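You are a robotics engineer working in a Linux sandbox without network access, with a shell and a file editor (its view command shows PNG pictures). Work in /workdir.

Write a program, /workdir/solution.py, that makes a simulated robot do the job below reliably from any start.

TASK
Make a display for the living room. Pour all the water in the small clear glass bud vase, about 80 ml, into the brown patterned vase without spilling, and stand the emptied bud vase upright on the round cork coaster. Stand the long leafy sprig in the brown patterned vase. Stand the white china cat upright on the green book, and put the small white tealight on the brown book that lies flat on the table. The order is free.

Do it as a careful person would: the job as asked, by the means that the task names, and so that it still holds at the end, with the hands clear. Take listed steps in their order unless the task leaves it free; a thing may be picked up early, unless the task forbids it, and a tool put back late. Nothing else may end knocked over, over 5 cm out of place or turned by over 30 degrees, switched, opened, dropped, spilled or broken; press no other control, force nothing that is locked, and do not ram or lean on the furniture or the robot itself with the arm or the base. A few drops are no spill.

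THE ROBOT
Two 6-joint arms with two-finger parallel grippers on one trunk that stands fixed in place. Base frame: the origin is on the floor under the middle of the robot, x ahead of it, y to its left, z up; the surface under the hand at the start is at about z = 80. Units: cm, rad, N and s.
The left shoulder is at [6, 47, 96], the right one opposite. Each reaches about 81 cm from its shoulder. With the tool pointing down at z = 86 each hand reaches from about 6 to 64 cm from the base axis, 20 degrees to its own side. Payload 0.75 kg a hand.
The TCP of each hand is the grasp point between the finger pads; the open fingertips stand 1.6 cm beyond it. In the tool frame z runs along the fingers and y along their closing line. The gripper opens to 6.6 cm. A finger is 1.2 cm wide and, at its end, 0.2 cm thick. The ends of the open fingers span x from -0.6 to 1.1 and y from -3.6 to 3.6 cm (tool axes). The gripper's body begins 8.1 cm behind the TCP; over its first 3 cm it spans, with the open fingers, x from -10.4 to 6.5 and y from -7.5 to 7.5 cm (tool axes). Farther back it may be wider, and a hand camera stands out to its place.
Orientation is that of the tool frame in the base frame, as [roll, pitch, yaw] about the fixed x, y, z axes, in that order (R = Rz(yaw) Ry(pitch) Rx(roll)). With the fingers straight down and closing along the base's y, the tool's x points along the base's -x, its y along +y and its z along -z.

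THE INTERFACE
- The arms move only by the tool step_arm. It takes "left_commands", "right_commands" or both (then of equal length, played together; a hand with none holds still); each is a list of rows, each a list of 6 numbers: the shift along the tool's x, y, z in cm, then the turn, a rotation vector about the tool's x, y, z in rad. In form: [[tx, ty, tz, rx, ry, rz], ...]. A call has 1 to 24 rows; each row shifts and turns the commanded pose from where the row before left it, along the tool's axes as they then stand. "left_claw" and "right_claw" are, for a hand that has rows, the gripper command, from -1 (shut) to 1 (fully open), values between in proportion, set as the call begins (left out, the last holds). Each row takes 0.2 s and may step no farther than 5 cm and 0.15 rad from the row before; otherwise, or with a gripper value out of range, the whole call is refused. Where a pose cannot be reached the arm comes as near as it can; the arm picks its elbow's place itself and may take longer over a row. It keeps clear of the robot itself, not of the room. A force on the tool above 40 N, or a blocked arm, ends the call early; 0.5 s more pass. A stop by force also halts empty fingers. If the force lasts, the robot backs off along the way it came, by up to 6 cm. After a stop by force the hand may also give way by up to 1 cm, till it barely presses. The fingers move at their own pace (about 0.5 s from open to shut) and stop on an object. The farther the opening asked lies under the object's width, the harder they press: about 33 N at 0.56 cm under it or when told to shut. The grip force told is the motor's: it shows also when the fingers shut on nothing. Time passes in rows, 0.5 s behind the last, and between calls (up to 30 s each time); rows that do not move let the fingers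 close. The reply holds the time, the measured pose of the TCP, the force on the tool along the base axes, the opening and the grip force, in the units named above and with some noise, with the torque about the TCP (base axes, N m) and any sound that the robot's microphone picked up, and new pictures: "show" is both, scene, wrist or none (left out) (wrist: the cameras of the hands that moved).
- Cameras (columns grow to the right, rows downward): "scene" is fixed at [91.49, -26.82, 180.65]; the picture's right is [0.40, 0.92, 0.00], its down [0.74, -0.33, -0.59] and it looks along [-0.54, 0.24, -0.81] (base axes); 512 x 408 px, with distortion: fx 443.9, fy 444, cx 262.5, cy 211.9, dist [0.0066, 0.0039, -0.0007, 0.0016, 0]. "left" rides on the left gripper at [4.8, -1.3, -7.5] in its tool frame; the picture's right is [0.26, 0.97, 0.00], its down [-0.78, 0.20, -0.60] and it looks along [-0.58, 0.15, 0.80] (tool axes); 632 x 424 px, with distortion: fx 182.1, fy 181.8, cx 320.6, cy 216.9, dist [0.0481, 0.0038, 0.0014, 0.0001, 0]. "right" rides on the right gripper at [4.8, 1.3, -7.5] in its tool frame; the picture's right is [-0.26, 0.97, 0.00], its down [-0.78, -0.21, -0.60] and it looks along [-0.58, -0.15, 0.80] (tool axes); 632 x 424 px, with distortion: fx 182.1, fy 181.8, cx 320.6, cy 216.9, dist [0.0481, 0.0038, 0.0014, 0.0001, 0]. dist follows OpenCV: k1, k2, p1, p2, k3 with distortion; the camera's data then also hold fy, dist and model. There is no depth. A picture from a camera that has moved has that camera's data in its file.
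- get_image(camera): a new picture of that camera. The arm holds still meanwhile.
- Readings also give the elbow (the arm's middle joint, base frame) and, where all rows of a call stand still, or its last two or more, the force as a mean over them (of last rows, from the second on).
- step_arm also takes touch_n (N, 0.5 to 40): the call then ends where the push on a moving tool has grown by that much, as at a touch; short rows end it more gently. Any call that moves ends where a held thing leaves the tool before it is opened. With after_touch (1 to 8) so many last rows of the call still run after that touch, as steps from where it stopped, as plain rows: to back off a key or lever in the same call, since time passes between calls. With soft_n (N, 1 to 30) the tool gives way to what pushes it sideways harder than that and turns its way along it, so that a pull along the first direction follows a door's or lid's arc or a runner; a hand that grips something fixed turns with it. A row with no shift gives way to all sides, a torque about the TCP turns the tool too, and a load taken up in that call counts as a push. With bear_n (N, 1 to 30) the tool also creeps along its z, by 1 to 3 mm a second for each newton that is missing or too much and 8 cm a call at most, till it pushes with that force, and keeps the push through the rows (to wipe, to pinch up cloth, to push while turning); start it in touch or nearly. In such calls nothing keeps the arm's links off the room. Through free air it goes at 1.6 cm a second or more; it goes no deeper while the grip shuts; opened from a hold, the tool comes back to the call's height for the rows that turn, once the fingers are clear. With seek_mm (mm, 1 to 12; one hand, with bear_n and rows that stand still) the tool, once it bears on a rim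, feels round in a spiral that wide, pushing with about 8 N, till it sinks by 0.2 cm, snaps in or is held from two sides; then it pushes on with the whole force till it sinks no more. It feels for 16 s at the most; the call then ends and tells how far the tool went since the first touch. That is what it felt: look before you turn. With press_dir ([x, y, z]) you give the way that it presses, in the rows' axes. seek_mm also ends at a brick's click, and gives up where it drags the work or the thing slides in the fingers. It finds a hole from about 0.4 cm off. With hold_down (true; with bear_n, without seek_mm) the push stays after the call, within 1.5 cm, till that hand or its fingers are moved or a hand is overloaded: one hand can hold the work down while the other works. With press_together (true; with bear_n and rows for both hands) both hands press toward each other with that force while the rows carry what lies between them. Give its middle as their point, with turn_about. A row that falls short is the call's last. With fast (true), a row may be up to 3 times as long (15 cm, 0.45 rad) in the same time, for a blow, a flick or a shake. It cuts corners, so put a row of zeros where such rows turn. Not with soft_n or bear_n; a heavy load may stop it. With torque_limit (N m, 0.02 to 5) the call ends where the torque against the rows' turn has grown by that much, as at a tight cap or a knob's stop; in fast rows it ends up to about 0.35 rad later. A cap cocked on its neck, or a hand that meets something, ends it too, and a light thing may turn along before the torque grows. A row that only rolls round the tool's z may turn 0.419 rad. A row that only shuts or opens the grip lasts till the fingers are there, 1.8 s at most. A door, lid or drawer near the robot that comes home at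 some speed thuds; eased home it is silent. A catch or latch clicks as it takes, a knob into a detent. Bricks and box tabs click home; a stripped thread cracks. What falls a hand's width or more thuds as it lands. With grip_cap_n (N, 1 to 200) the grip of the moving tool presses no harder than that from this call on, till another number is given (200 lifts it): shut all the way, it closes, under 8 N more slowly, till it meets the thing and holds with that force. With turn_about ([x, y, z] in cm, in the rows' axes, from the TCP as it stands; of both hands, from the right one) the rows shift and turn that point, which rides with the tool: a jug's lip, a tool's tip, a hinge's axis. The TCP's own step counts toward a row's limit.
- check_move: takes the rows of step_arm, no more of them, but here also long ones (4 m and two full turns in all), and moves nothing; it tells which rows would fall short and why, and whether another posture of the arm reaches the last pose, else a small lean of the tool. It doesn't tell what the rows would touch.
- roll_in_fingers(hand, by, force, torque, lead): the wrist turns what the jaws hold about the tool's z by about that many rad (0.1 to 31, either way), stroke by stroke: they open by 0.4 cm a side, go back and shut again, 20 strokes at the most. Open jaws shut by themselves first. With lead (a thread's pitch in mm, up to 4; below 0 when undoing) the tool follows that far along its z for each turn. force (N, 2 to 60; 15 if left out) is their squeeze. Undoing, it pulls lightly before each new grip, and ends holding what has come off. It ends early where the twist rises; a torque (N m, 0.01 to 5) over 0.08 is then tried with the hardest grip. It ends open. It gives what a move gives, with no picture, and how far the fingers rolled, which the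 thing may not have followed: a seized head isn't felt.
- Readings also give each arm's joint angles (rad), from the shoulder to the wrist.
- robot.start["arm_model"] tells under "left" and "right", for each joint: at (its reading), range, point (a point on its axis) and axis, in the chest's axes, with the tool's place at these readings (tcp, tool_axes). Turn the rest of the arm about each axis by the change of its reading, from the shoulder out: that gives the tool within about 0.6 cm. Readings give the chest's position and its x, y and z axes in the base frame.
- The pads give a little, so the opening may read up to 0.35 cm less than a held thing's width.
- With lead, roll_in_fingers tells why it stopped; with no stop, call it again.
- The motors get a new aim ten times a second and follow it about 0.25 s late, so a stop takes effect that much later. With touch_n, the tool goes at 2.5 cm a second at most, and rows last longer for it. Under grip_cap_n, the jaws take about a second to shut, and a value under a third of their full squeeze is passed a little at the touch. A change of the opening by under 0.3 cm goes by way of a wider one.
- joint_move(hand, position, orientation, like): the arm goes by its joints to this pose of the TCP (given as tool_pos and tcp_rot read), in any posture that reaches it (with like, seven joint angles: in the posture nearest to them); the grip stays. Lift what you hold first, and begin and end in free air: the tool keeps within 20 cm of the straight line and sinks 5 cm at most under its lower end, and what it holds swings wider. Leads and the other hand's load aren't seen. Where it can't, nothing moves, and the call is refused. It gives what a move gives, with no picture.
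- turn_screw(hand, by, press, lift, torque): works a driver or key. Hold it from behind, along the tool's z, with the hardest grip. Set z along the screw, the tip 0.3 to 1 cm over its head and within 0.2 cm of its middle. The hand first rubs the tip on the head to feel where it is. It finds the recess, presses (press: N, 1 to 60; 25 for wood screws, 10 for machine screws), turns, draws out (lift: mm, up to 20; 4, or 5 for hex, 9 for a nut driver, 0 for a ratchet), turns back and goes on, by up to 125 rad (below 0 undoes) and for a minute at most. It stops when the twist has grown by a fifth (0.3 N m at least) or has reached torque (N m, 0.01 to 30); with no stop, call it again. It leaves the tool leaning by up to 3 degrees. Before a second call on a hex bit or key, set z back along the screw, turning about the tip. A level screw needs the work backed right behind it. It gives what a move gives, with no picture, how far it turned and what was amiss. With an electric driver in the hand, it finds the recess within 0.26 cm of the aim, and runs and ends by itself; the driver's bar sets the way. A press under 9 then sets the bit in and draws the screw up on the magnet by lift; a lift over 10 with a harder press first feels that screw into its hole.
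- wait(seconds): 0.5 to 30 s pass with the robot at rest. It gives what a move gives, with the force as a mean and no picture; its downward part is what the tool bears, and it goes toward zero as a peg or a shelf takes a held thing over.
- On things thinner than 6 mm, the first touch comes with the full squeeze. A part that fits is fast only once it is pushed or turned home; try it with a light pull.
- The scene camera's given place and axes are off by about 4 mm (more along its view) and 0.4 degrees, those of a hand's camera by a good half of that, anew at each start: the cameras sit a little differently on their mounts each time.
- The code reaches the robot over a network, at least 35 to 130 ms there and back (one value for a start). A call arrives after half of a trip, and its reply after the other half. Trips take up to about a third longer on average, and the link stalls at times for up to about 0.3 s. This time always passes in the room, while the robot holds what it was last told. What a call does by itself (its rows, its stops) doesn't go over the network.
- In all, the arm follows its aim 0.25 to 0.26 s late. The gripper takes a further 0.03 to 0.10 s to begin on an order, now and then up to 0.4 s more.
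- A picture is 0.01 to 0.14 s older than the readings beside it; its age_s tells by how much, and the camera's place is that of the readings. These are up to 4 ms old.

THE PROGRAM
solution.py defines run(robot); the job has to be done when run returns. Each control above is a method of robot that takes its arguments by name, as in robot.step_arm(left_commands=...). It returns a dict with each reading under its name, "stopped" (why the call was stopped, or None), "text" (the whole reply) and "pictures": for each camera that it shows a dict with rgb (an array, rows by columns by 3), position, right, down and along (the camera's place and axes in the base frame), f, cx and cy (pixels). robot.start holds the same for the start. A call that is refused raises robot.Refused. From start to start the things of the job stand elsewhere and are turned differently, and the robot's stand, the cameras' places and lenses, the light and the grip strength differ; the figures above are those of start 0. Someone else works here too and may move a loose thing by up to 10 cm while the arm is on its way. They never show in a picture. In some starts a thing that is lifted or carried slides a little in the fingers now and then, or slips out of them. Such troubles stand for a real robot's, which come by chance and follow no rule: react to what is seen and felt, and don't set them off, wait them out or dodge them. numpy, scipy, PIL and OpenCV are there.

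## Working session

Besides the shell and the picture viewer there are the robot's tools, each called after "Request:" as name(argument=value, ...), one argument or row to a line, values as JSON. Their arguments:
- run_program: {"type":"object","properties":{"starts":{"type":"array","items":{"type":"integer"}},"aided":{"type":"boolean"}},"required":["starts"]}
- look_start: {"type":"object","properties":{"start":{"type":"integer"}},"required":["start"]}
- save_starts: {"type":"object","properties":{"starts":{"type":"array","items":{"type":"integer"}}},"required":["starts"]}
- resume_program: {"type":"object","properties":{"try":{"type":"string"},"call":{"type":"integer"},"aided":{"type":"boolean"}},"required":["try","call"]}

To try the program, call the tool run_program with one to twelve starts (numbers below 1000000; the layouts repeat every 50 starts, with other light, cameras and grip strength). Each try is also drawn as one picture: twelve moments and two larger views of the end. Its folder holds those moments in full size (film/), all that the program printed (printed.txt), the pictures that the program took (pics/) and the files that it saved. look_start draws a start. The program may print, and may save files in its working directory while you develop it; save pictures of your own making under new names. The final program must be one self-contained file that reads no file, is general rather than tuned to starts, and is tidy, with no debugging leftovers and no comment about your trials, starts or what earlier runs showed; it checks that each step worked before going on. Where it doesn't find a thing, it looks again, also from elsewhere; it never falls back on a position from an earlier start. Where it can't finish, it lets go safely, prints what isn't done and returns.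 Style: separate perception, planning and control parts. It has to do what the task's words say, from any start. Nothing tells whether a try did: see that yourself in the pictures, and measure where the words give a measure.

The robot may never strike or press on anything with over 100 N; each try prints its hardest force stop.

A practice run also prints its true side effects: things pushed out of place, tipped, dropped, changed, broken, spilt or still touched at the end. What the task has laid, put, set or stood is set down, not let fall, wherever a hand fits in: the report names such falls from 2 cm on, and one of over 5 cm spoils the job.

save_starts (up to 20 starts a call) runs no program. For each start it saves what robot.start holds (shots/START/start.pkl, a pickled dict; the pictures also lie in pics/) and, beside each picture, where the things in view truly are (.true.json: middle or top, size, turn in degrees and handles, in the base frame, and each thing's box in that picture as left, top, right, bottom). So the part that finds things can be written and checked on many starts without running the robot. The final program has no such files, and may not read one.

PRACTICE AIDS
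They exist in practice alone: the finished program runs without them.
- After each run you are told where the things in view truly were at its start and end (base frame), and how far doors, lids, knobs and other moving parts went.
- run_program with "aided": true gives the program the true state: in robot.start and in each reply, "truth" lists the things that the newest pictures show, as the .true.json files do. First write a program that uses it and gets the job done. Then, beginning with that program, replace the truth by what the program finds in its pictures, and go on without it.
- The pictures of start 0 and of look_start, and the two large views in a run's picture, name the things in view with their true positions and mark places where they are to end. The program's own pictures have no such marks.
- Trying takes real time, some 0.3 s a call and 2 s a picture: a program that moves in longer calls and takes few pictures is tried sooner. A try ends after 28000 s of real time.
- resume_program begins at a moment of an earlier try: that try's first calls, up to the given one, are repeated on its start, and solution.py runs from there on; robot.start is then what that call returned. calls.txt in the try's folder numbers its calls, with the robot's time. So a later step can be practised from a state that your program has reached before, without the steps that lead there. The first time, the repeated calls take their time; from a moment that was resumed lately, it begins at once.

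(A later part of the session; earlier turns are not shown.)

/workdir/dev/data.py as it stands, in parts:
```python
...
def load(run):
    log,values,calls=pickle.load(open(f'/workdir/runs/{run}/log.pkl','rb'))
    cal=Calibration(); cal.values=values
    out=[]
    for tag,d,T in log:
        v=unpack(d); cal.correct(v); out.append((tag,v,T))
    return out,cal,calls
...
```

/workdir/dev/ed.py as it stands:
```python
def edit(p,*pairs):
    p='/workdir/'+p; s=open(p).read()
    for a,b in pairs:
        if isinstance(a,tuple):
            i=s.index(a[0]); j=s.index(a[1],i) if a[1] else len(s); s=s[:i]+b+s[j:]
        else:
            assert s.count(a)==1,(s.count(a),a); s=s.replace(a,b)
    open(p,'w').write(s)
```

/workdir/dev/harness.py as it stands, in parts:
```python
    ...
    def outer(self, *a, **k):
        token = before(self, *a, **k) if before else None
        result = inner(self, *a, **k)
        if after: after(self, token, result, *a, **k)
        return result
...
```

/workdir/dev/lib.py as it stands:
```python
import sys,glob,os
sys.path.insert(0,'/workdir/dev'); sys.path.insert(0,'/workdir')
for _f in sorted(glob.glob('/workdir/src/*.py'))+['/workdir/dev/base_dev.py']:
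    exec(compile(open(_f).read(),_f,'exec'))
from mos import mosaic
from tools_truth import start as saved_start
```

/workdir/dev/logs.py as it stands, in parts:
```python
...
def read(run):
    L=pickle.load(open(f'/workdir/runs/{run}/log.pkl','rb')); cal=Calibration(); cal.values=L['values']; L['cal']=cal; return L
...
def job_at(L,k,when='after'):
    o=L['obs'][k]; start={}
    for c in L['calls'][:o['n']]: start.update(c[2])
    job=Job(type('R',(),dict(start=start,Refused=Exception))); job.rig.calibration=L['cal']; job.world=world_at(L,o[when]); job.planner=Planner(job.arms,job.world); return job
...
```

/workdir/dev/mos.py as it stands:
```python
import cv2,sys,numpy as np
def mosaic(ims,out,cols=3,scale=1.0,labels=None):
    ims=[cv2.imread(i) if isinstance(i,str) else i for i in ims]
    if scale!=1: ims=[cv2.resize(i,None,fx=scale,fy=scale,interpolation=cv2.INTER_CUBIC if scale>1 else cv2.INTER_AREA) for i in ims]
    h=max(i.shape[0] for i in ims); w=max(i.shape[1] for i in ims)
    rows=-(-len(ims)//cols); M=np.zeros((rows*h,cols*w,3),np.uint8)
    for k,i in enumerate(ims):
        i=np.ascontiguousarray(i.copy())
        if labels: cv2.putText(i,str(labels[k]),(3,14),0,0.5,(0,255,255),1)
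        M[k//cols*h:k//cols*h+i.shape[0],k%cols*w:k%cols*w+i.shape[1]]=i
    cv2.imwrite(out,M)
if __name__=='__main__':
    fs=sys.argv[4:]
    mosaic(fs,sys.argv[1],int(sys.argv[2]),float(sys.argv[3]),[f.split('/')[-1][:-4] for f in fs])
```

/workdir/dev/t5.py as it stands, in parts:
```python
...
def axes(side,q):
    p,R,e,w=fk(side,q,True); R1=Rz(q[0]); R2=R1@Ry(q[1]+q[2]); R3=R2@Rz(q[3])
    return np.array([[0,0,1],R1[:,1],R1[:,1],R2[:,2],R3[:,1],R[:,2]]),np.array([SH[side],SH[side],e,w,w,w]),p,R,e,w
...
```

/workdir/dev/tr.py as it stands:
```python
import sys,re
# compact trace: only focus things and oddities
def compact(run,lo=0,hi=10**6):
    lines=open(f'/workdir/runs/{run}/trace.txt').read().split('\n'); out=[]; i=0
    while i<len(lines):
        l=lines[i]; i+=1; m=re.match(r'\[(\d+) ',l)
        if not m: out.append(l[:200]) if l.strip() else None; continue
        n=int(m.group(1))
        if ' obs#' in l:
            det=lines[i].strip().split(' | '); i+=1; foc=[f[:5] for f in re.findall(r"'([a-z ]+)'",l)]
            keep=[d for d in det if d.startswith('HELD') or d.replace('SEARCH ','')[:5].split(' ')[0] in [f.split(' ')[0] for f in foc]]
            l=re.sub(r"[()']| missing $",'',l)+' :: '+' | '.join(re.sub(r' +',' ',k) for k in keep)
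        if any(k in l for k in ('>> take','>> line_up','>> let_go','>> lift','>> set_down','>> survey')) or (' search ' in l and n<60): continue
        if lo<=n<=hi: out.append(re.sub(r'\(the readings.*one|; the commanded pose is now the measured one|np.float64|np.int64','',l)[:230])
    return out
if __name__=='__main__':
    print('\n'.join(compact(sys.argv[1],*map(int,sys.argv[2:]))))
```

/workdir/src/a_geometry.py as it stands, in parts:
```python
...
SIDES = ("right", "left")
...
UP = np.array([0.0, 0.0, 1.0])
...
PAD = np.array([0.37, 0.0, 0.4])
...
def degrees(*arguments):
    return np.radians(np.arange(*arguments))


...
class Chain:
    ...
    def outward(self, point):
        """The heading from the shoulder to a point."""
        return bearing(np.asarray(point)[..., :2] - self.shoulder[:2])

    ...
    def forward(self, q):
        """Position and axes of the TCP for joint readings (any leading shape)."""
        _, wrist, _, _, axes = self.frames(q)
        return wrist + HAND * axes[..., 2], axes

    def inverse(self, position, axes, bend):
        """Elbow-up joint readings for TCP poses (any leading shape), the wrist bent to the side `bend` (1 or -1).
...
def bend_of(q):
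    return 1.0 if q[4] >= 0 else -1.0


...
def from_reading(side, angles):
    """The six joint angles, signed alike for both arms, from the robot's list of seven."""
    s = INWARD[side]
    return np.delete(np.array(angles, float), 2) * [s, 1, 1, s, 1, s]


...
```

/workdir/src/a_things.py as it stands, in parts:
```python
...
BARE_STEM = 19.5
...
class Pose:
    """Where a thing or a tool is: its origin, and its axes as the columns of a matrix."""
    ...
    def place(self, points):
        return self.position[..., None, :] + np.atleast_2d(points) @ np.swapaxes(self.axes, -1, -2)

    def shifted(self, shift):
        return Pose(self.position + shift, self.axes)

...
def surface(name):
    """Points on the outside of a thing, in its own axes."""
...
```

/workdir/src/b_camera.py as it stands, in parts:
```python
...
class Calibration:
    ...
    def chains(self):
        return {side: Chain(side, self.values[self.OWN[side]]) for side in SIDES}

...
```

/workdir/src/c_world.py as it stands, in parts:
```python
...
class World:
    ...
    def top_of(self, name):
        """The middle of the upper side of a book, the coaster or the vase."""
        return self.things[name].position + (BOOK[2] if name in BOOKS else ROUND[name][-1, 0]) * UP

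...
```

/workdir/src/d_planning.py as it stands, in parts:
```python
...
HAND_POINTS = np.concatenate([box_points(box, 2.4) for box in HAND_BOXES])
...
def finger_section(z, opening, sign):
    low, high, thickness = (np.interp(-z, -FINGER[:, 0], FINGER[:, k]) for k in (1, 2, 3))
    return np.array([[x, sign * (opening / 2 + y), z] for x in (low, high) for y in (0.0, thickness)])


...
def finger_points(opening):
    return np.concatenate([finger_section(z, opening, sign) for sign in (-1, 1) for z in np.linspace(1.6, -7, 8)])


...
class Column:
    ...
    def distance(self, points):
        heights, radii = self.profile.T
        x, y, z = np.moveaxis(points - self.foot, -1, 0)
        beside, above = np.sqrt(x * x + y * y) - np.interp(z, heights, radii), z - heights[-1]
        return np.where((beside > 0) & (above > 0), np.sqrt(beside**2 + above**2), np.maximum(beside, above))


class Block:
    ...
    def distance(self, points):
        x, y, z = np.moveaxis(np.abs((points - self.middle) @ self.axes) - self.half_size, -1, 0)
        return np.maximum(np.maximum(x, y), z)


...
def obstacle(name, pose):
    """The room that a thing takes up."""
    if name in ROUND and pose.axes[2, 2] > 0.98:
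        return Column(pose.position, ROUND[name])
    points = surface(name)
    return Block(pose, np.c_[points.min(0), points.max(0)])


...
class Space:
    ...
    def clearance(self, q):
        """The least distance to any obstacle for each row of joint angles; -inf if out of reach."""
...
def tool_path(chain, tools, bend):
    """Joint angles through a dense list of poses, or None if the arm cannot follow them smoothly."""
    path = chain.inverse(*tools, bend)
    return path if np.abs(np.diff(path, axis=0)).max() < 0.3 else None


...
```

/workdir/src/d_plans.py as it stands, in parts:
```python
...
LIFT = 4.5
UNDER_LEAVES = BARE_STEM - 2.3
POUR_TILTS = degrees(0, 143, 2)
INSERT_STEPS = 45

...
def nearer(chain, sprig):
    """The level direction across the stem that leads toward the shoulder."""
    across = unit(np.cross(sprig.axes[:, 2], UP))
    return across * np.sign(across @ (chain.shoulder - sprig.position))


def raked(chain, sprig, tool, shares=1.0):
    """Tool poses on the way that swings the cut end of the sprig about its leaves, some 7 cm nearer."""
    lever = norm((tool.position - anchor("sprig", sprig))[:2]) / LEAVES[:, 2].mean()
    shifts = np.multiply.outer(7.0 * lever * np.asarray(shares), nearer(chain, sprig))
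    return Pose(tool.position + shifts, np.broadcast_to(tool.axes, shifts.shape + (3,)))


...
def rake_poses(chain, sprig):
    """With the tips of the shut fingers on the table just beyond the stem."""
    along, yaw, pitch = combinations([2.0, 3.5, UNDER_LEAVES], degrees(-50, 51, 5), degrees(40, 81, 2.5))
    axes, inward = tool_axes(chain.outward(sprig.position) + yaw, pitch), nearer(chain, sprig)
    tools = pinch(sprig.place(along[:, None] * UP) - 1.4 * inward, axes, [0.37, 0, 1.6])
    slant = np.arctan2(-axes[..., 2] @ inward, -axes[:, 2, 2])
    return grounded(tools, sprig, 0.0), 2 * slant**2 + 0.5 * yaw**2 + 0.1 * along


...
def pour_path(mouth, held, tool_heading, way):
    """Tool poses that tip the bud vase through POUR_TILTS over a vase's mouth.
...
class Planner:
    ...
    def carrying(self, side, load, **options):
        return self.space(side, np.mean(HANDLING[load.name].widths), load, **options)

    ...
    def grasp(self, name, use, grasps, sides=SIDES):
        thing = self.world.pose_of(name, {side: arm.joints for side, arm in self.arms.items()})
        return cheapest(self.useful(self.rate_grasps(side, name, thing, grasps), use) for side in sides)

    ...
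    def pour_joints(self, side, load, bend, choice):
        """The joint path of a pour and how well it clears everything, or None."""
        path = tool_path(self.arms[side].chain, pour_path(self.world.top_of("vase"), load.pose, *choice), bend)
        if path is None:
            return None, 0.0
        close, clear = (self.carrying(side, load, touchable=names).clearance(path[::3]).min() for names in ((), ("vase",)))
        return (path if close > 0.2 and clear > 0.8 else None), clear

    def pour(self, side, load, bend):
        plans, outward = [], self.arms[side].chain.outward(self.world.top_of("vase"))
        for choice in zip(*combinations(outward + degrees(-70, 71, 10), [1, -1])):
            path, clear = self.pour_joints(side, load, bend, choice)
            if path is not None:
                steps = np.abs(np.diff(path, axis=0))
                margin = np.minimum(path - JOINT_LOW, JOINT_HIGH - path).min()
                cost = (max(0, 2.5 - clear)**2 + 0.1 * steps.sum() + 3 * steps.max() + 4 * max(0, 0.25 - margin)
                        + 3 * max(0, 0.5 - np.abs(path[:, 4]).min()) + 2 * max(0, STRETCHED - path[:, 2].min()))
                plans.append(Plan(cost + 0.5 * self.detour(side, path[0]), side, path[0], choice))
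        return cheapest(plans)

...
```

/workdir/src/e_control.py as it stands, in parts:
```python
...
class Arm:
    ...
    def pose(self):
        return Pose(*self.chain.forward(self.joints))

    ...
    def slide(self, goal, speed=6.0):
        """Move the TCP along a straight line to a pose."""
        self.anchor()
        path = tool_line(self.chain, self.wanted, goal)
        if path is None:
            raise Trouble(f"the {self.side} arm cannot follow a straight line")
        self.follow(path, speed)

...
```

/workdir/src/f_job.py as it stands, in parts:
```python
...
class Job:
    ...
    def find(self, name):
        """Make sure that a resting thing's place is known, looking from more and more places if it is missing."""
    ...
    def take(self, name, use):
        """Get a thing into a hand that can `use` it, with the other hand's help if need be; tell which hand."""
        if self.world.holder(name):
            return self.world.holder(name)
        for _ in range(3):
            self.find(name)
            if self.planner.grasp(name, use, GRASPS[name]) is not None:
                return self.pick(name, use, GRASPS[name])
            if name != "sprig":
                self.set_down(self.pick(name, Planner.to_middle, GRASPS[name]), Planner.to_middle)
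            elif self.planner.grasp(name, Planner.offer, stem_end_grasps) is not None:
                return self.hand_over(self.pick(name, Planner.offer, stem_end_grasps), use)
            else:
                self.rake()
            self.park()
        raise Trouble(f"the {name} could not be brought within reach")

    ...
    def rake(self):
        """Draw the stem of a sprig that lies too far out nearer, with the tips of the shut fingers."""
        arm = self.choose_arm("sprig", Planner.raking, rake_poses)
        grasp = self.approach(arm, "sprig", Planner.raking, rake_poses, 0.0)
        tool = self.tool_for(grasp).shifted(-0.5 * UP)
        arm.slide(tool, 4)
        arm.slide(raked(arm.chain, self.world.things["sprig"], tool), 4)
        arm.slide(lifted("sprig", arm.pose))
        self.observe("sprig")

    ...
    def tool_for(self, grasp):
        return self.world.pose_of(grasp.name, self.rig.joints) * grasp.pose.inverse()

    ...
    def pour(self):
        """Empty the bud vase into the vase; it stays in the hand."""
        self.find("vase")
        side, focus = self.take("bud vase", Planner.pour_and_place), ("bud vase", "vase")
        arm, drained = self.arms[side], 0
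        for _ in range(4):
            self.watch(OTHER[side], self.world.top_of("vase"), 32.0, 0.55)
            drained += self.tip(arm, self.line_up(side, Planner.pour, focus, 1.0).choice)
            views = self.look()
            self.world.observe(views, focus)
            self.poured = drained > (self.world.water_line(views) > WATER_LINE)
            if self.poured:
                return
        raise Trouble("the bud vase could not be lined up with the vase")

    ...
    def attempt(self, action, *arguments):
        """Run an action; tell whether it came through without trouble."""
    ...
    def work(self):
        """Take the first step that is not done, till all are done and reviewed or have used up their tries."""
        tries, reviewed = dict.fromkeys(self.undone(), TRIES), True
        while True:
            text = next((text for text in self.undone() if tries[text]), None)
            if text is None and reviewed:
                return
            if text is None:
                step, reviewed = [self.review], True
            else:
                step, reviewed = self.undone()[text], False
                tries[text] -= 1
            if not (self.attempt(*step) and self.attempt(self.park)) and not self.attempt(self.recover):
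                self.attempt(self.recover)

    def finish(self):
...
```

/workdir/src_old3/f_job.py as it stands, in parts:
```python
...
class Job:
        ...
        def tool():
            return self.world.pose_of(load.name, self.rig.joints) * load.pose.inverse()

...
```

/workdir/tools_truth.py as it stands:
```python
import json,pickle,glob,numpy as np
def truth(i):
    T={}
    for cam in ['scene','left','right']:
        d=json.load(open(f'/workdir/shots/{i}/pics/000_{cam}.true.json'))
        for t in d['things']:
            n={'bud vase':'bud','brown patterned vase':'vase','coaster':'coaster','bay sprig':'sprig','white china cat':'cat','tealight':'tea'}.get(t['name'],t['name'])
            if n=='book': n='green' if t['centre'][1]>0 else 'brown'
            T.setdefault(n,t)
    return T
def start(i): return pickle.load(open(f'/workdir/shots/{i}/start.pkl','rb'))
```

View /workdir/view/a.png

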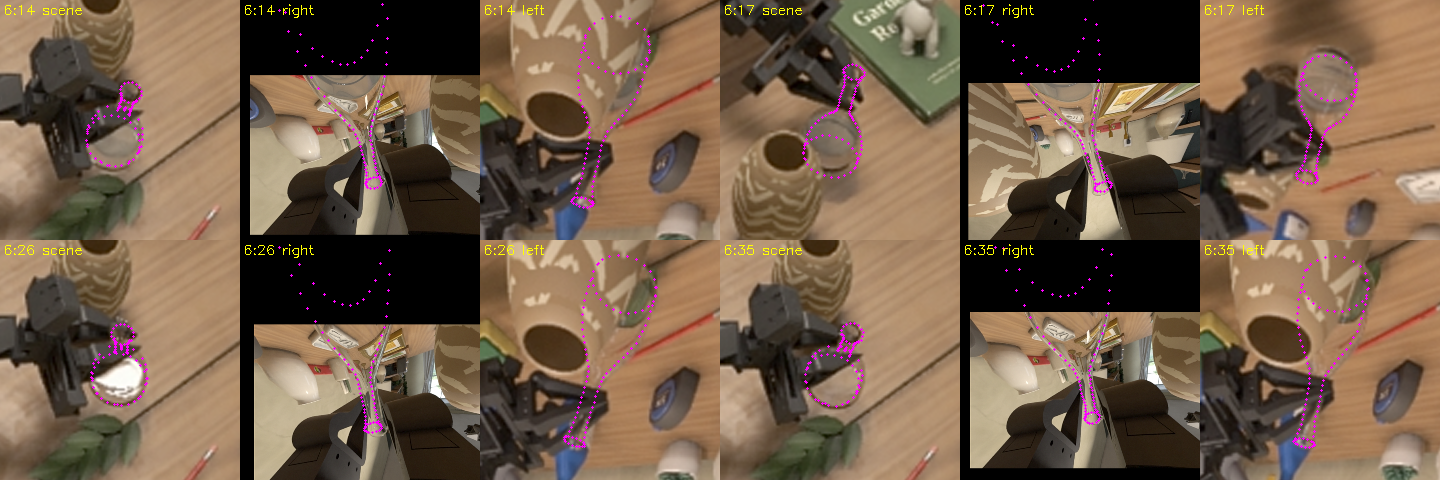

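```bash
cd /workdir/dev && export OMP_NUM_THREADS=1 OPENBLAS_NUM_THREADS=1 && cat > pp.py <<'EOF'
# why pour choices fail
from logs import *
import lib
def free(ch,tools,bend):
    g=lib.__dict__; lo,hi,sw=g['JOINT_LOW'],g['JOINT_HIGH'],g['STRAIGHT_WRIST']
    g['JOINT_LOW'],g['JOINT_HIGH'],g['STRAIGHT_WRIST']=lo-9,hi+9,0
    q=ch.inverse(*tools,bend); g['JOINT_LOW'],g['JOINT_HIGH'],g['STRAIGHT_WRIST']=lo,hi,sw; return q
run,k=sys.argv[1].split(':'); L=read(run); job=job_at(L,int(k)); P=job.planner; side='right'; load=job.world.loads[side]; ch=job.arms[side].chain
print('bend',bend_of(job.arms[side].joints),'pitch',np.degrees(np.arcsin(-load.pose.axes[2,2])))
out=ch.outward(job.world.top_of('vase'))
for bend in (-1.,1.):
  for way in (1,-1):
    for d in np.arange(-50,51,10):
        c=(out+np.radians(d),way); q=free(ch,pour_path(job.world.top_of('vase'),load.pose,*c),bend)
        if not np.isfinite(q).all(): continue
        path,clear=P.pour_joints(side,load,bend,c)
        close=P.carrying(side,load).clearance(q[::3]).min()
        print(f'bend {bend:+.0f} way {way:+d} d {d:+3d}', 'OK ' if path is not None else '-- ',f'clear {clear:.1f} close {close:.1f} q1max {q[:,1].max():.2f} q2min {q[:,2].min():.2f} q3 {q[:,3].min():.2f}..{q[:,3].max():.2f} |q4| {np.abs(q[:,4]).min():.2f}..{np.abs(q[:,4]).max():.2f} q5 {q[:,5].min():.2f}..{q[:,5].max():.2f} step {np.abs(np.diff(q,axis=0)).max():.2f}')
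EOF
python3 pp.py 013_start6:14
```

```text
bend -1.0 pitch 19.674723650686683
bend -1 way +1 d -40 OK  clear 1.0 close 0.3 q1max 1.11 q2min 0.50 q3 0.75..1.93 |q4| 0.70..1.14 q5 -1.74..1.81 step 0.07
bend -1 way +1 d -30 OK  clear 1.0 close 0.3 q1max 0.87 q2min 0.98 q3 0.49..1.79 |q4| 0.55..1.07 q5 -1.53..2.01 step 0.07
bend -1 way +1 d -20 OK  clear 1.0 close 0.3 q1max 0.72 q2min 1.26 q3 0.16..1.61 |q4| 0.42..1.02 q5 -1.37..2.22 step 0.09
bend -1 way +1 d -10 OK  clear 1.0 close 0.3 q1max 0.60 q2min 1.47 q3 -0.22..1.34 |q4| 0.32..1.02 q5 -1.16..2.45 step 0.10
bend -1 way +1 d  +0 OK  clear 1.0 close 0.3 q1max 0.55 q2min 1.64 q3 -0.64..0.87 |q4| 0.28..1.04 q5 -0.78..2.67 step 0.10
bend -1 way +1 d +10 OK  clear 1.0 close 0.3 q1max 0.57 q2min 1.69 q3 -0.99..0.13 |q4| 0.31..1.10 q5 -0.14..2.87 step 0.10
bend -1 way +1 d +20 --  clear 0.0 close 0.3 q1max 0.61 q2min 1.61 q3 -1.26..-0.59 |q4| 0.40..1.19 q5 0.45..3.06 step 0.08
bend -1 way +1 d +30 --  clear 0.0 close 0.3 q1max 0.68 q2min 1.49 q3 -1.45..-1.00 |q4| 0.57..1.29 q5 -3.11..3.14 step 6.26
bend -1 way +1 d +40 --  clear 0.0 close 0.3 q1max 0.76 q2min 1.33 q3 -1.59..-1.15 |q4| 0.76..1.42 q5 -3.10..3.15 step 6.25
bend -1 way +1 d +50 --  clear 0.0 close 0.3 q1max 0.86 q2min 1.13 q3 -1.71..-1.26 |q4| 0.96..1.57 q5 -3.08..3.17 step 6.25
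bend -1 way -1 d -50 --  clear 0.0 close -0.0 q1max 0.85 q2min 1.16 q3 1.24..1.70 |q4| 0.97..1.57 q5 -3.10..3.15 step 6.25
bend -1 way -1 d -40 --  clear 0.0 close -0.0 q1max 0.75 q2min 1.35 q3 1.13..1.58 |q4| 0.76..1.42 q5 -3.09..3.16 step 6.25
bend -1 way -1 d -30 --  clear 0.0 close -0.0 q1max 0.67 q2min 1.50 q3 0.97..1.43 |q4| 0.57..1.30 q5 -3.09..3.16 step 6.26
bend -1 way -1 d -20 --  clear 0.0 close -0.0 q1max 0.62 q2min 1.62 q3 0.60..1.24 |q4| 0.41..1.19 q5 -3.09..-0.52 step 0.08
bend -1 way -1 d -10 --  clear 1.1 close -0.0 q1max 0.58 q2min 1.70 q3 -0.10..0.97 |q4| 0.31..1.11 q5 -2.90..0.05 step 0.10
bend -1 way -1 d  +0 --  clear 1.1 close -0.0 q1max 0.55 q2min 1.65 q3 -0.86..0.62 |q4| 0.28..1.05 q5 -2.70..0.70 step 0.10
bend -1 way -1 d +10 --  clear 1.1 close -0.0 q1max 0.60 q2min 1.49 q3 -1.33..0.20 |q4| 0.32..1.02 q5 -2.48..1.09 step 0.10
bend -1 way -1 d +20 --  clear 1.1 close -0.0 q1max 0.71 q2min 1.28 q3 -1.60..-0.18 |q4| 0.42..1.03 q5 -2.26..1.30 step 0.08
bend -1 way -1 d +30 --  clear 1.1 close -0.0 q1max 0.85 q2min 1.01 q3 -1.78..-0.50 |q4| 0.55..1.07 q5 -2.05..1.46 step 0.07
bend -1 way -1 d +40 --  clear 1.1 close -0.0 q1max 1.06 q2min 0.59 q3 -1.92..-0.76 |q4| 0.70..1.14 q5 -1.85..1.64 step 0.07
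bend +1 way +1 d -40 --  clear 0.0 close 0.3 q1max 1.11 q2min 0.50 q3 -2.40..-1.21 |q4| 0.65..1.09 q5 -3.09..3.12 step 6.22
bend +1 way +1 d -30 --  clear 0.0 close 0.3 q1max 0.87 q2min 0.98 q3 -2.66..-1.36 |q4| 0.50..1.02 q5 -3.05..3.16 step 6.21
bend +1 way +1 d -20 --  clear 0.0 close 0.3 q1max 0.72 q2min 1.26 q3 -2.98..-1.54 |q4| 0.37..0.97 q5 -3.09..3.11 step 6.20
bend +1 way +1 d -10 --  clear 0.0 close 0.3 q1max 0.60 q2min 1.47 q3 -3.14..3.11 |q4| 0.27..0.97 q5 -3.01..3.17 step 6.24
bend +1 way +1 d  +0 --  clear 0.0 close 0.3 q1max 0.55 q2min 1.64 q3 -3.13..3.08 |q4| 0.23..0.99 q5 -3.07..3.11 step 6.21
bend +1 way +1 d +10 --  clear 0.0 close 0.3 q1max 0.57 q2min 1.69 q3 -3.08..3.13 |q4| 0.26..1.05 q5 -3.09..3.10 step 6.21
bend +1 way +1 d +20 OK  clear 1.0 close 0.3 q1max 0.61 q2min 1.61 q3 1.89..2.56 |q4| 0.35..1.14 q5 -2.69..-0.09 step 0.08
bend +1 way +1 d +30 OK  clear 1.0 close 0.3 q1max 0.68 q2min 1.49 q3 1.70..2.14 |q4| 0.52..1.24 q5 -2.39..0.08 step 0.06
bend +1 way +1 d +40 OK  clear 1.0 close 0.3 q1max 0.76 q2min 1.33 q3 1.55..1.99 |q4| 0.71..1.37 q5 -2.25..0.24 step 0.05
bend +1 way +1 d +50 OK  clear 1.0 close 0.3 q1max 0.86 q2min 1.13 q3 1.43..1.89 |q4| 0.91..1.52 q5 -2.18..0.40 step 0.05
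bend +1 way -1 d -50 --  clear 1.1 close -0.0 q1max 0.85 q2min 1.16 q3 -1.90..-1.45 |q4| 0.92..1.52 q5 -0.42..2.12 step 0.05
bend +1 way -1 d -40 --  clear 1.1 close -0.0 q1max 0.75 q2min 1.35 q3 -2.01..-1.57 |q4| 0.71..1.37 q5 -0.27..2.19 step 0.05
bend +1 way -1 d -30 --  clear 1.1 close -0.0 q1max 0.67 q2min 1.50 q3 -2.17..-1.71 |q4| 0.52..1.25 q5 -0.11..2.33 step 0.06
bend +1 way -1 d -20 --  clear 1.1 close -0.0 q1max 0.62 q2min 1.62 q3 -2.54..-1.91 |q4| 0.36..1.14 q5 0.05..2.62 step 0.08
bend +1 way -1 d -10 --  clear 0.0 close -0.0 q1max 0.58 q2min 1.70 q3 -3.10..3.11 |q4| 0.26..1.06 q5 -3.09..3.10 step 6.21
bend +1 way -1 d  +0 --  clear 0.0 close -0.0 q1max 0.55 q2min 1.65 q3 -3.12..3.09 |q4| 0.23..1.00 q5 -3.11..3.08 step 6.21
bend +1 way -1 d +10 --  clear 0.0 close -0.0 q1max 0.60 q2min 1.49 q3 -3.14..3.10 |q4| 0.27..0.97 q5 -3.06..3.12 step 6.24
bend +1 way -1 d +20 --  clear 0.0 close -0.0 q1max 0.71 q2min 1.28 q3 1.54..2.96 |q4| 0.37..0.98 q5 -3.11..3.09 step 6.20
bend +1 way -1 d +30 --  clear 0.0 close -0.0 q1max 0.85 q2min 1.01 q3 1.36..2.64 |q4| 0.50..1.02 q5 -3.09..3.12 step 6.21
bend +1 way -1 d +40 --  clear 0.0 close -0.0 q1max 1.06 q2min 0.59 q3 1.22..2.38 |q4| 0.65..1.09 q5 -3.07..3.14 step 6.22
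```

```bash
cd /workdir/dev && export OMP_NUM_THREADS=1 OPENBLAS_NUM_THREADS=1 && cat > pq.py <<'EOF'
from logs import *
for a in sys.argv[1:]:
    run,k=a.split(':'); L=read(run); job=job_at(L,int(k)); P=job.planner; side='right'; load=job.world.loads[side]; ch=job.arms[side].chain
    out=ch.outward(job.world.top_of('vase')); V=obstacle('vase',job.world.things['vase'])
    print(a,'pad in bud',load.pose.inverse().place(PAD)[0])
    for way in (1,-1):
        T=pour_path(job.world.top_of('vase'),load.pose,out,way)[::5]
        for n,p in (('fing',finger_points(1.75)),('bud',load.pose.place(surface('bud vase'))),('hand',HAND_POINTS)):
            print(way,n,V.distance(T.place(p)).min(1).round(1))
EOF
python3 pq.py 013_start6:12 013_start6:14 013_start6:17 013_start6:26 013_start5:13
```

```text
013_start6:12 pad in bud [0.43 0.39 9.53]
1 fing [5.9 5.7 5.1 4.3 3.1 2.1 1.4 0.9 0.7 0.8 1.  1.3 1.5 1.7 1.8]
1 bud [4.  4.8 5.4 5.2 3.8 2.9 2.2 1.6 1.2 0.9 0.9 0.9 0.9 0.8 0.8]
1 hand [5.1 4.4 3.7 3.3 2.8 2.5 2.2 1.8 1.4 1.2 1.3 1.6 2.  2.4 1.7]
-1 fing [5.6 5.4 4.8 4.  2.9 1.9 1.2 0.7 0.5 0.7 0.9 1.2 1.5 1.7 1.9]
-1 bud [4.  4.8 5.4 5.2 3.8 2.9 2.2 1.6 1.2 0.9 0.9 0.9 0.9 0.8 0.8]
-1 hand [4.9 4.2 3.6 3.3 2.6 2.4 2.2 1.8 1.4 1.2 1.3 1.6 2.1 2.1 1.4]
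013_start6:14 pad in bud [ 0.48  0.52 10.14]
1 fing [6.1 5.8 5.1 4.2 3.  1.9 1.1 0.6 0.3 0.3 0.5 0.7 0.8 1.  1.1]
1 bud [4.  4.7 5.4 5.2 3.8 2.9 2.2 1.6 1.2 0.9 0.9 0.9 0.8 0.8 0.8]
1 hand [5.2 4.7 3.9 3.3 2.9 2.6 2.4 2.  1.5 1.1 1.  1.1 1.3 1.7 2. ]
-1 fing [5.7 5.4 4.5 3.7 2.5 1.6 0.8 0.2 0.  0.2 0.5 0.8 1.1 1.2 1.4]
-1 bud [4.  4.7 5.4 5.2 3.8 2.9 2.2 1.6 1.2 0.9 0.9 0.9 0.8 0.8 0.8]
-1 hand [5.  4.2 3.5 3.2 2.7 2.5 2.3 1.8 1.4 1.1 1.2 1.5 1.9 1.8 1.1]
013_start6:17 pad in bud [ 0.48 -0.04 11.2 ]
1 fing [ 6.1  5.4  4.4  3.5  2.3  1.3  0.5 -0.1 -0.4 -0.4 -0.2  0.1  0.3  0.6  0.8]
1 bud [4.  4.8 5.4 5.2 3.8 2.9 2.2 1.6 1.2 0.9 0.9 0.9 0.9 0.8 0.8]
1 hand [5.6 4.7 3.9 3.5 3.3 3.1 2.8 2.4 1.8 1.4 1.3 1.4 1.7 1.9 1.1]
-1 fing [ 6.5  6.   5.3  4.4  3.1  2.   1.2  0.6  0.  -0.2 -0.2 -0.1  0.   0.2  0.3]
-1 bud [4.  4.8 5.4 5.2 3.8 2.9 2.2 1.6 1.2 0.9 0.9 0.9 0.9 0.8 0.8]
-1 hand [5.8 5.1 4.3 3.9 3.4 3.1 2.9 2.5 2.1 1.6 1.1 0.9 0.9 1.1 1.4]
013_start6:26 pad in bud [ 0.59  0.92 11.01]
1 fing [ 6.5  6.   5.3  4.4  3.1  2.1  1.5  0.6  0.  -0.2 -0.2 -0.2 -0.1 -0.1  0. ]
1 bud [4.  4.7 5.4 5.2 3.8 2.9 2.2 1.6 1.2 0.9 0.9 0.9 0.8 0.8 0.8]
1 hand [5.5 4.8 4.  3.4 2.9 2.6 2.4 2.  1.6 1.1 0.6 0.4 0.4 0.6 1. ]
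-1 fing [ 5.6  4.9  3.9  3.   1.8  0.7 -0.1 -0.7 -0.9 -0.8 -0.5 -0.3  0.   0.4  0.5]
-1 bud [4.  4.7 5.4 5.2 3.8 2.9 2.2 1.6 1.2 0.9 0.9 0.9 0.8 0.8 0.8]
-1 hand [4.9 4.1 3.3 2.9 2.7 2.4 2.2 1.8 1.2 0.8 0.6 0.8 1.1 1.3 0.5]
013_start5:13 pad in bud [-0.06  0.06  9.58]
1 fing [5.9 5.7 5.4 4.8 3.8 2.8 2.  1.6 1.4 1.6 1.9 2.1 2.2 2.3 2.5]
1 bud [4.  4.8 5.4 5.2 3.8 2.9 2.2 1.6 1.2 0.9 0.9 0.9 0.9 0.8 0.8]
1 hand [5.3 5.  4.6 4.3 3.7 3.4 3.1 2.8 2.5 2.4 2.5 2.9 3.3 3.6 3. ]
-1 fing [5.7 5.6 5.2 4.7 3.6 2.6 1.9 1.4 1.3 1.5 1.9 2.1 2.2 2.3 2.5]
-1 bud [4.  4.8 5.4 5.2 3.8 2.9 2.2 1.6 1.2 0.9 0.9 0.9 0.9 0.8 0.8]
-1 hand [5.3 5.  4.5 4.2 3.6 3.3 3.1 2.7 2.4 2.4 2.6 2.9 3.4 3.5 2.8]
```

```bash
cd /workdir/dev && export OMP_NUM_THREADS=1 OPENBLAS_NUM_THREADS=1 && cat > rk.py <<'EOF'
# the rake: lowest fingertip corner at the end of each call
from logs import *
import re
for run in sys.argv[1:]:
    L=read(run); C=L['calls']
    for l in L['trace']:
        if '>> rake' not in l: continue
        n=int(re.match(r'\[(\d+)',l).group(1)); o=[o for o in L['obs'] if o['n']>n][:2]
        sp=Pose(*o[0]['after']['things']['sprig']); T=o[0]['truth']['bay sprig']
        print(run,n,'end',sp.position,'->',Pose(*o[1]['after']['things']['sprig']).position, 'true',T['centre'])
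        for i in range(o[0]['n'],o[1]['n']):
            name,k,r,wa=C[i]
            if name=='get_image': continue
            side=k.get('hand') or next((s for s in SIDES if s+'_commands' in k),'right'); ch=L['cal'].chains[side]
            q=from_reading(side,r[side+'_joint angles']); t=Pose(*ch.forward(q)); tw=Pose(*ch.forward(wa[side][0]))
            cs=np.concatenate([finger_section(1.6,0,s) for s in (-1,1)]); p=t.place(cs); pw=tw.place(cs)
            print('   ',i+1,side[0],len(k.get(side+'_commands',[])),'tip',p[p[:,2].argmin()],'wanted',pw[pw[:,2].argmin()],'z-axis',t.axes[:,2],'q',q,'F',r[side+'_contact_force'])
EOF
python3 rk.py 013_start5 013_start6 013_start36 013_start23 013_start17 013_start16 013_start34
```

```text
013_start5 184 end [65.79 12.07 80.35] -> [66.99 11.63 80.35] true [65.1, -6.0, 80.5]
    191 l 11 tip [66.92 10.   80.61] wanted [66.88 10.31 79.5 ] z-axis [ 0.56 -0.39 -0.73] q [-0.5   1.01  0.89 -0.21  0.52  0.14] F [-23.5, 12.8, 8.0]
    192 l 19 tip [60.53 10.16 80.04] wanted [60.28 10.27 79.5 ] z-axis [ 0.56 -0.39 -0.73] q [-0.56  0.81  1.31 -0.14  0.29  0.04] F [20.2, -10.2, -5.3]
    193 l 7 tip [58.33 11.57 84.36] wanted [58.27 11.72 84.45] z-axis [ 0.56 -0.39 -0.73] q [-0.56  0.65  1.45 -0.15  0.32  0.05] F [16.1, -10.2, -8.1]
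013_start5 199 end [66.99 11.41 80.35] -> [68.33 10.83 80.35] true [65.9, -6.8, 80.5]
    206 l 13 tip [67.95  9.13 80.58] wanted [68.    9.58 79.5 ] z-axis [ 0.6  -0.34 -0.72] q [-0.52  1.08  0.76 -0.05  0.58 -0.08] F [-24.7, 14.8, 7.7]
    207 l 21 tip [61.62  9.55 80.08] wanted [61.43  9.72 79.5 ] z-axis [ 0.59 -0.34 -0.73] q [-0.58  0.85  1.23  0.09  0.34 -0.26] F [21.9, -11.9, -6.3]
    208 l 7 tip [59.13 10.88 84.58] wanted [59.25 10.93 84.49] z-axis [ 0.59 -0.34 -0.73] q [-0.58  0.68  1.39  0.09  0.35 -0.26] F [17.0, -10.5, -7.0]
013_start5 214 end [68.33 10.7  80.35] -> [61.66 10.69 80.35] true [66.9, -7.6, 80.5]
    221 l 14 tip [69.28  8.71 80.07] wanted [69.37  8.87 79.5 ] z-axis [ 0.57 -0.47 -0.68] q [-0.47  1.14  0.69 -0.38  0.55  0.36] F [-28.7, 14.1, 8.9]
    222 l 22 tip [62.82  8.75 80.14] wanted [62.75  9.16 79.5 ] z-axis [ 0.57 -0.48 -0.67] q [-0.53  0.88  1.21 -0.55  0.27  0.51] F [20.4, -7.9, -7.6]
    223 l 7 tip [60.47 10.54 84.36] wanted [60.54 10.66 84.32] z-axis [ 0.57 -0.48 -0.67] q [-0.53  0.71  1.39 -0.56  0.28  0.53] F [17.0, -9.6, -9.0]
013_start6 305 end [65.07 11.45 80.35] -> [58.84 11.5  80.35] true [65.1, -6.0, 80.5]
    312 l 11 tip [66.06 10.03 79.98] wanted [66.13  9.68 79.5 ] z-axis [ 0.51 -0.39 -0.77] q [-0.56  1.04  0.84 -0.03  0.58  0.16] F [-24.1, 16.6, 6.5]
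    313 l 20 tip [59.55  9.48 80.27] wanted [59.54  9.75 79.5 ] z-axis [ 0.52 -0.39 -0.76] q [-0.63  0.83  1.26  0.04  0.35  0.06] F [18.8, -11.5, -5.9]
    314 l 7 tip [57.25 10.99 85.06] wanted [57.46 11.03 84.81] z-axis [ 0.52 -0.39 -0.76] q [-0.63  0.66  1.41  0.04  0.38  0.06] F [14.9, -11.5, -6.3]
013_start36 170 end [64.71  6.84 80.35] -> [58.08  6.24 80.35] true [65.1, -11.0, 80.5]
    177 l 13 tip [65.86  4.97 80.  ] wanted [65.84  5.1  79.5 ] z-axis [ 0.51 -0.49 -0.71] q [-0.56  1.13  0.7  -0.31  0.54  0.42] F [-24.7, 15.4, 7.9]
    178 l 21 tip [59.3   4.86 80.14] wanted [59.21  5.1  79.5 ] z-axis [ 0.51 -0.5  -0.7 ] q [-0.62  0.88  1.19 -0.37  0.28  0.46] F [18.2, -11.8, -5.5]
    179 l 7 tip [57.24  6.74 84.31] wanted [57.25  6.84 84.44] z-axis [ 0.51 -0.49 -0.7 ] q [-0.62  0.72  1.36 -0.38  0.28  0.47] F [13.4, -8.9, -7.7]
013_start23 193 end [65.17 11.81 80.35] -> [58.77 11.33 80.35] true [65.1, -6.0, 80.5]
    200 l 11 tip [66.6  10.49 79.97] wanted [66.38 10.14 79.5 ] z-axis [ 0.34 -0.62 -0.71] q [-0.41  1.11  0.73 -0.7   0.76  1.05] F [-29.7, 13.7, 9.8]
    201 l 22 tip [59.64 10.03 80.06] wanted [59.71 10.14 79.5 ] z-axis [ 0.35 -0.62 -0.7 ] q [-0.46  0.85  1.25 -0.94  0.53  1.32] F [21.3, -9.5, -6.6]
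    202 l 7 tip [58.17 12.54 84.4 ] wanted [58.24 12.51 84.37] z-axis [ 0.35 -0.62 -0.7 ] q [-0.43  0.7   1.39 -0.93  0.56  1.32] F [18.4, -8.9, -8.5]
013_start34 245 end [65.25 11.62 80.35] -> [59.02 11.37 80.35] true [65.1, -6.0, 80.5]
    252 l 11 tip [66.53 10.2  79.95] wanted [66.32  9.86 79.5 ] z-axis [ 0.52 -0.38 -0.77] q [-0.53  1.05  0.82 -0.11  0.61  0.21] F [-27.7, 16.7, 6.4]
    253 l 19 tip [60.22 10.08 80.16] wanted [59.73  9.86 79.5 ] z-axis [ 0.53 -0.38 -0.76] q [-0.59  0.82  1.26 -0.06  0.37  0.12] F [20.9, -12.4, -5.2]
    254 l 7 tip [58.2  11.6  85.05] wanted [58.1  11.6  84.69] z-axis [ 0.53 -0.38 -0.76] q [-0.58  0.66  1.4  -0.06  0.39  0.13] F [17.1, -12.4, -5.4]
```

```bash
cd /workdir/dev && python3 - <<'EOF'
from ed import edit
edit('src/d_plans.py',
('''some 7 cm nearer."""''','''some 6 cm nearer."""'''),
('''np.multiply.outer(7.0 * lever * np.asarray(shares), nearer(chain, sprig))''','''np.multiply.outer((RAKE_GAP + 6.0 * lever) * np.asarray(shares), nearer(chain, sprig))'''),
('''- 1.4 * inward, axes''','''- RAKE_GAP * inward, axes'''),
('''UNDER_LEAVES = BARE_STEM - 2.3
''','''UNDER_LEAVES = BARE_STEM - 2.3
RAKE_GAP = 2.4
'''),
(('''        """The joint path of a pour and how well''','''    def pour(self, side'''),'''        """The joint path of a pour, raised as far as the fingers need, and how well it clears everything; or None."""
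        space, tools = self.carrying(side, load), pour_path(self.world.top_of("vase"), load.pose, *choice)
        rise = np.clip(0.7 - space.obstacles["vase"].distance(tools.place(space.tips)).min(), 0, 1.3)
        path = tool_path(space.chain, tools.shifted(rise * UP), bend)
        if path is None:
            return None, 0.0
        clear = self.carrying(side, load, touchable=("vase",)).clearance(path[::3]).min()
        return (path if space.clearance(path[::3]).min() > 0.2 and clear > 0.6 else None), clear - rise

'''))
edit('src/f_job.py',
('''        tool = self.tool_for(grasp).shifted(-0.5 * UP)
        arm.slide(tool, 4)
''','''        tool = self.tool_for(grasp).shifted(-0.5 * UP)
        arm.slide(tool.shifted(2.0 * UP), 4)
        arm.slide(tool, 3)
'''),
('''        for _ in range(3):
            self.find(name)
            if self.planner.grasp(name, use''','''        for _ in range(4):
            self.find(name)
            if self.planner.grasp(name, use'''),
('''            if not (self.attempt(*step) and self.attempt(self.park)) and not self.attempt(self.recover):
                self.attempt(self.recover)
''','''            if not (self.attempt(*step) and self.attempt(self.park)):
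                any(self.attempt(self.recover) for _ in range(3))
'''))
EOF
export OMP_NUM_THREADS=1 OPENBLAS_NUM_THREADS=1; python3 pp.py 013_start6:26 | grep "bend -1" | cut -c1-60; cat g2.py; cd ..; for s in 36 23 20 19 2 16 17; do echo == $s;  python3 dev/tr.py 013_start$s | grep -E "STOP|TROUBLE|water|leaves|missing|HEARD|reach_for False|no watch|REACH" | cut -c1-160; done
```

```text
bend -1.0 pitch 21.778439526372296
bend -1 way +1 d -30 --  clear -1.1 close -0.2 q1max 0.88 q2
bend -1 way +1 d -20 --  clear -0.8 close -0.2 q1max 0.72 q2
bend -1 way +1 d -10 --  clear 0.0 close -0.2 q1max 0.60 q2m
bend -1 way +1 d  +0 --  clear 0.0 close -0.2 q1max 0.59 q2m
bend -1 way +1 d +10 --  clear 0.0 close -0.2 q1max 0.62 q2m
bend -1 way +1 d +20 --  clear 0.0 close -0.2 q1max 0.67 q2m
bend -1 way +1 d +30 --  clear 0.0 close -0.2 q1max 0.73 q2m
bend -1 way +1 d +40 --  clear 0.0 close -0.2 q1max 0.82 q2m
bend -1 way +1 d +50 --  clear 0.0 close -0.2 q1max 0.93 q2m
bend -1 way -1 d -50 --  clear 0.0 close -1.0 q1max 0.91 q2m
bend -1 way -1 d -40 --  clear 0.0 close -1.0 q1max 0.81 q2m
bend -1 way -1 d -30 --  clear 0.0 close -1.0 q1max 0.73 q2m
bend -1 way -1 d -20 --  clear 0.0 close -1.0 q1max 0.67 q2m
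bend -1 way -1 d -10 --  clear 0.0 close -1.0 q1max 0.62 q2m
bend -1 way -1 d  +0 --  clear 0.0 close -1.0 q1max 0.60 q2m
bend -1 way -1 d +10 --  clear 0.0 close -1.0 q1max 0.59 q2m
bend -1 way -1 d +20 --  clear -0.5 close -1.0 q1max 0.69 q2
bend -1 way -1 d +30 --  clear -0.5 close -1.0 q1max 0.83 q2
bend -1 way -1 d +40 --  clear -0.5 close -1.0 q1max 1.05 q2
from logs import *
def job_for(i,seed=None):
    s=saved_start(i); J=Job(type('R',(),dict(start=s,Refused=Exception))); w=J.world; w.things=saved_world(i); w.missing=set()
    if seed is not None:
        rng=np.random.default_rng(seed); J.rig.calibration.values=rng.normal(size=40)*Calibration.SPREAD*0.7; w.things['sprig']=w.things['sprig'].shifted(rng.normal(size=3)*[0.5,0.5,0])
    for n,g in GOALS.items(): w.things[n]=standing(w.top_of(g))
    for side in SIDES: J.rig.readings[side+'_joint angles']=to_reading(side,J.planner.posture(side,*PARK))
    return J
def show(p):
    if p is None: return '   -   '
    t=p.choice.origin*p.choice.pose.inverse(); q=NOMINAL[p.side].inverse(*t,bend_of(p.start)); d=p.choice.origin.axes[:,2]
    return f'{p.side[0]} {p.cost:.1f} lean {np.degrees(np.arcsin(t.axes[:,2]@d)):.0f} tip {abs(np.degrees(np.arctan2(t.axes[:,2]@np.cross(d,UP),-t.axes[2,2]))):.0f} q {q[1]:.2f} {q[2]:.2f}'
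if __name__=='__main__':
  for i in map(int,sys.argv[1:]):
    J=job_for(i%100,i//100 or None); P=J.planner; sp=J.world.things['sprig']; t=time.process_time()
    a,b=P.grasp('sprig',Planner.insertion,stem_grasps),P.grasp('sprig',Planner.offer,stem_end_grasps)
    r=P.grasp('sprig',Planner.raking,rake_poses); after=''
    if r and sp.position[0]>62:
        piv=sp.place(29*UP)[0]; R=turn(2,np.arctan(6.5/25)); J.world.things['sprig']=Pose(piv+R@(sp.position-piv),R@sp.axes)
        after=' => '+show(P.grasp('sprig',Planner.insertion,stem_grasps))+' | '+show(P.grasp('sprig',Planner.offer,stem_end_grasps))
    print(i,sp.position[:2].round(),J.world.things['vase'].position[:2].round(),show(a),'|',show(b),'| rake',show(r) if after or not r else '',after,f'{time.process_time()-t:.0f}s',flush=True)
== 36
[152 303s] water line 0.25
[207 400s] no watch left
[249 468s] leaves 0.44
== 23
[139 270s] water line 0.37
[146 272s] water line 0.45
[151 280s] STOPPED stopped in row 4 (right hand): the force on the tool passed its limit at 40 N 
[169 312s] water line 0.31
[205 374s] obs#23 sprig, shift 6.42 missing {brown book} :: brown 0.21/0.6/0.5 | SEARCH brown b 0.32/0.6 at [ 39.57 -42.89 80. ] | sprig 0.06/0.9/0.8 | SEARCH s
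[215 397s] obs#24 sprig, shift 0.33 missing {brown book} :: brown 0.35/0.8/0.5 | sprig 0.42/0.8/0.3
[221 401s] obs#25 sprig, shift 0.14 missing {brown book} :: brown 0.33/0.8/0.4 | sprig 0.39/0.7/0.1 | SEARCH sprig 0.39/0.7 at [58.93 11.23 80.35]
[231 427s] obs#26 sprig, vase shift 0.63 missing {brown book} :: HELD sprig 0.42/1.2/0.6 d=[ 0.16 -0.52 -0.3 ] r=[-1.66 -0.51 0. ] | vase 0.66/1.5/0.0 | brown 0
[237 433s] obs#27 sprig, shift 0.21 missing {brown book} :: HELD sprig 0.39/1.0/0.2 d=[ 0.19 -0.06 0.05] r=[-0.32 -0.35 0. ] | brown 0.34/0.6/1.1
[247 452s] leaves 0.58
== 20
[97 215s] reach_for False opening 6.0 q [ 1.02  1.    0.72 -0.01  1.26 -0.04]
[171 318s] water line 0.34
[190 342s] OUT OF REACH
[211 378s] STOPPED stopped in row 17 (left hand): the force on the tool passed its limit at 40 N 
[217 387s] no watch left
[260 455s] leaves 0.53
== 19
[158 303s] water line 0.36
[200 370s] no watch left
[240 434s] leaves 0.27
== 2
[152 293s] water line 0.26
[195 358s] no watch left
[208 373s] reach_for False opening 0.2 q [ 0.79  0.72  0.89 -0.11  0.83 -1.23]
[252 438s] leaves 0.41
== 16
[153 303s] water line 0.33
[212 395s] leaves 0.35
== 17
[156 314s] water line 0.27
[213 404s] leaves 0.52
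```

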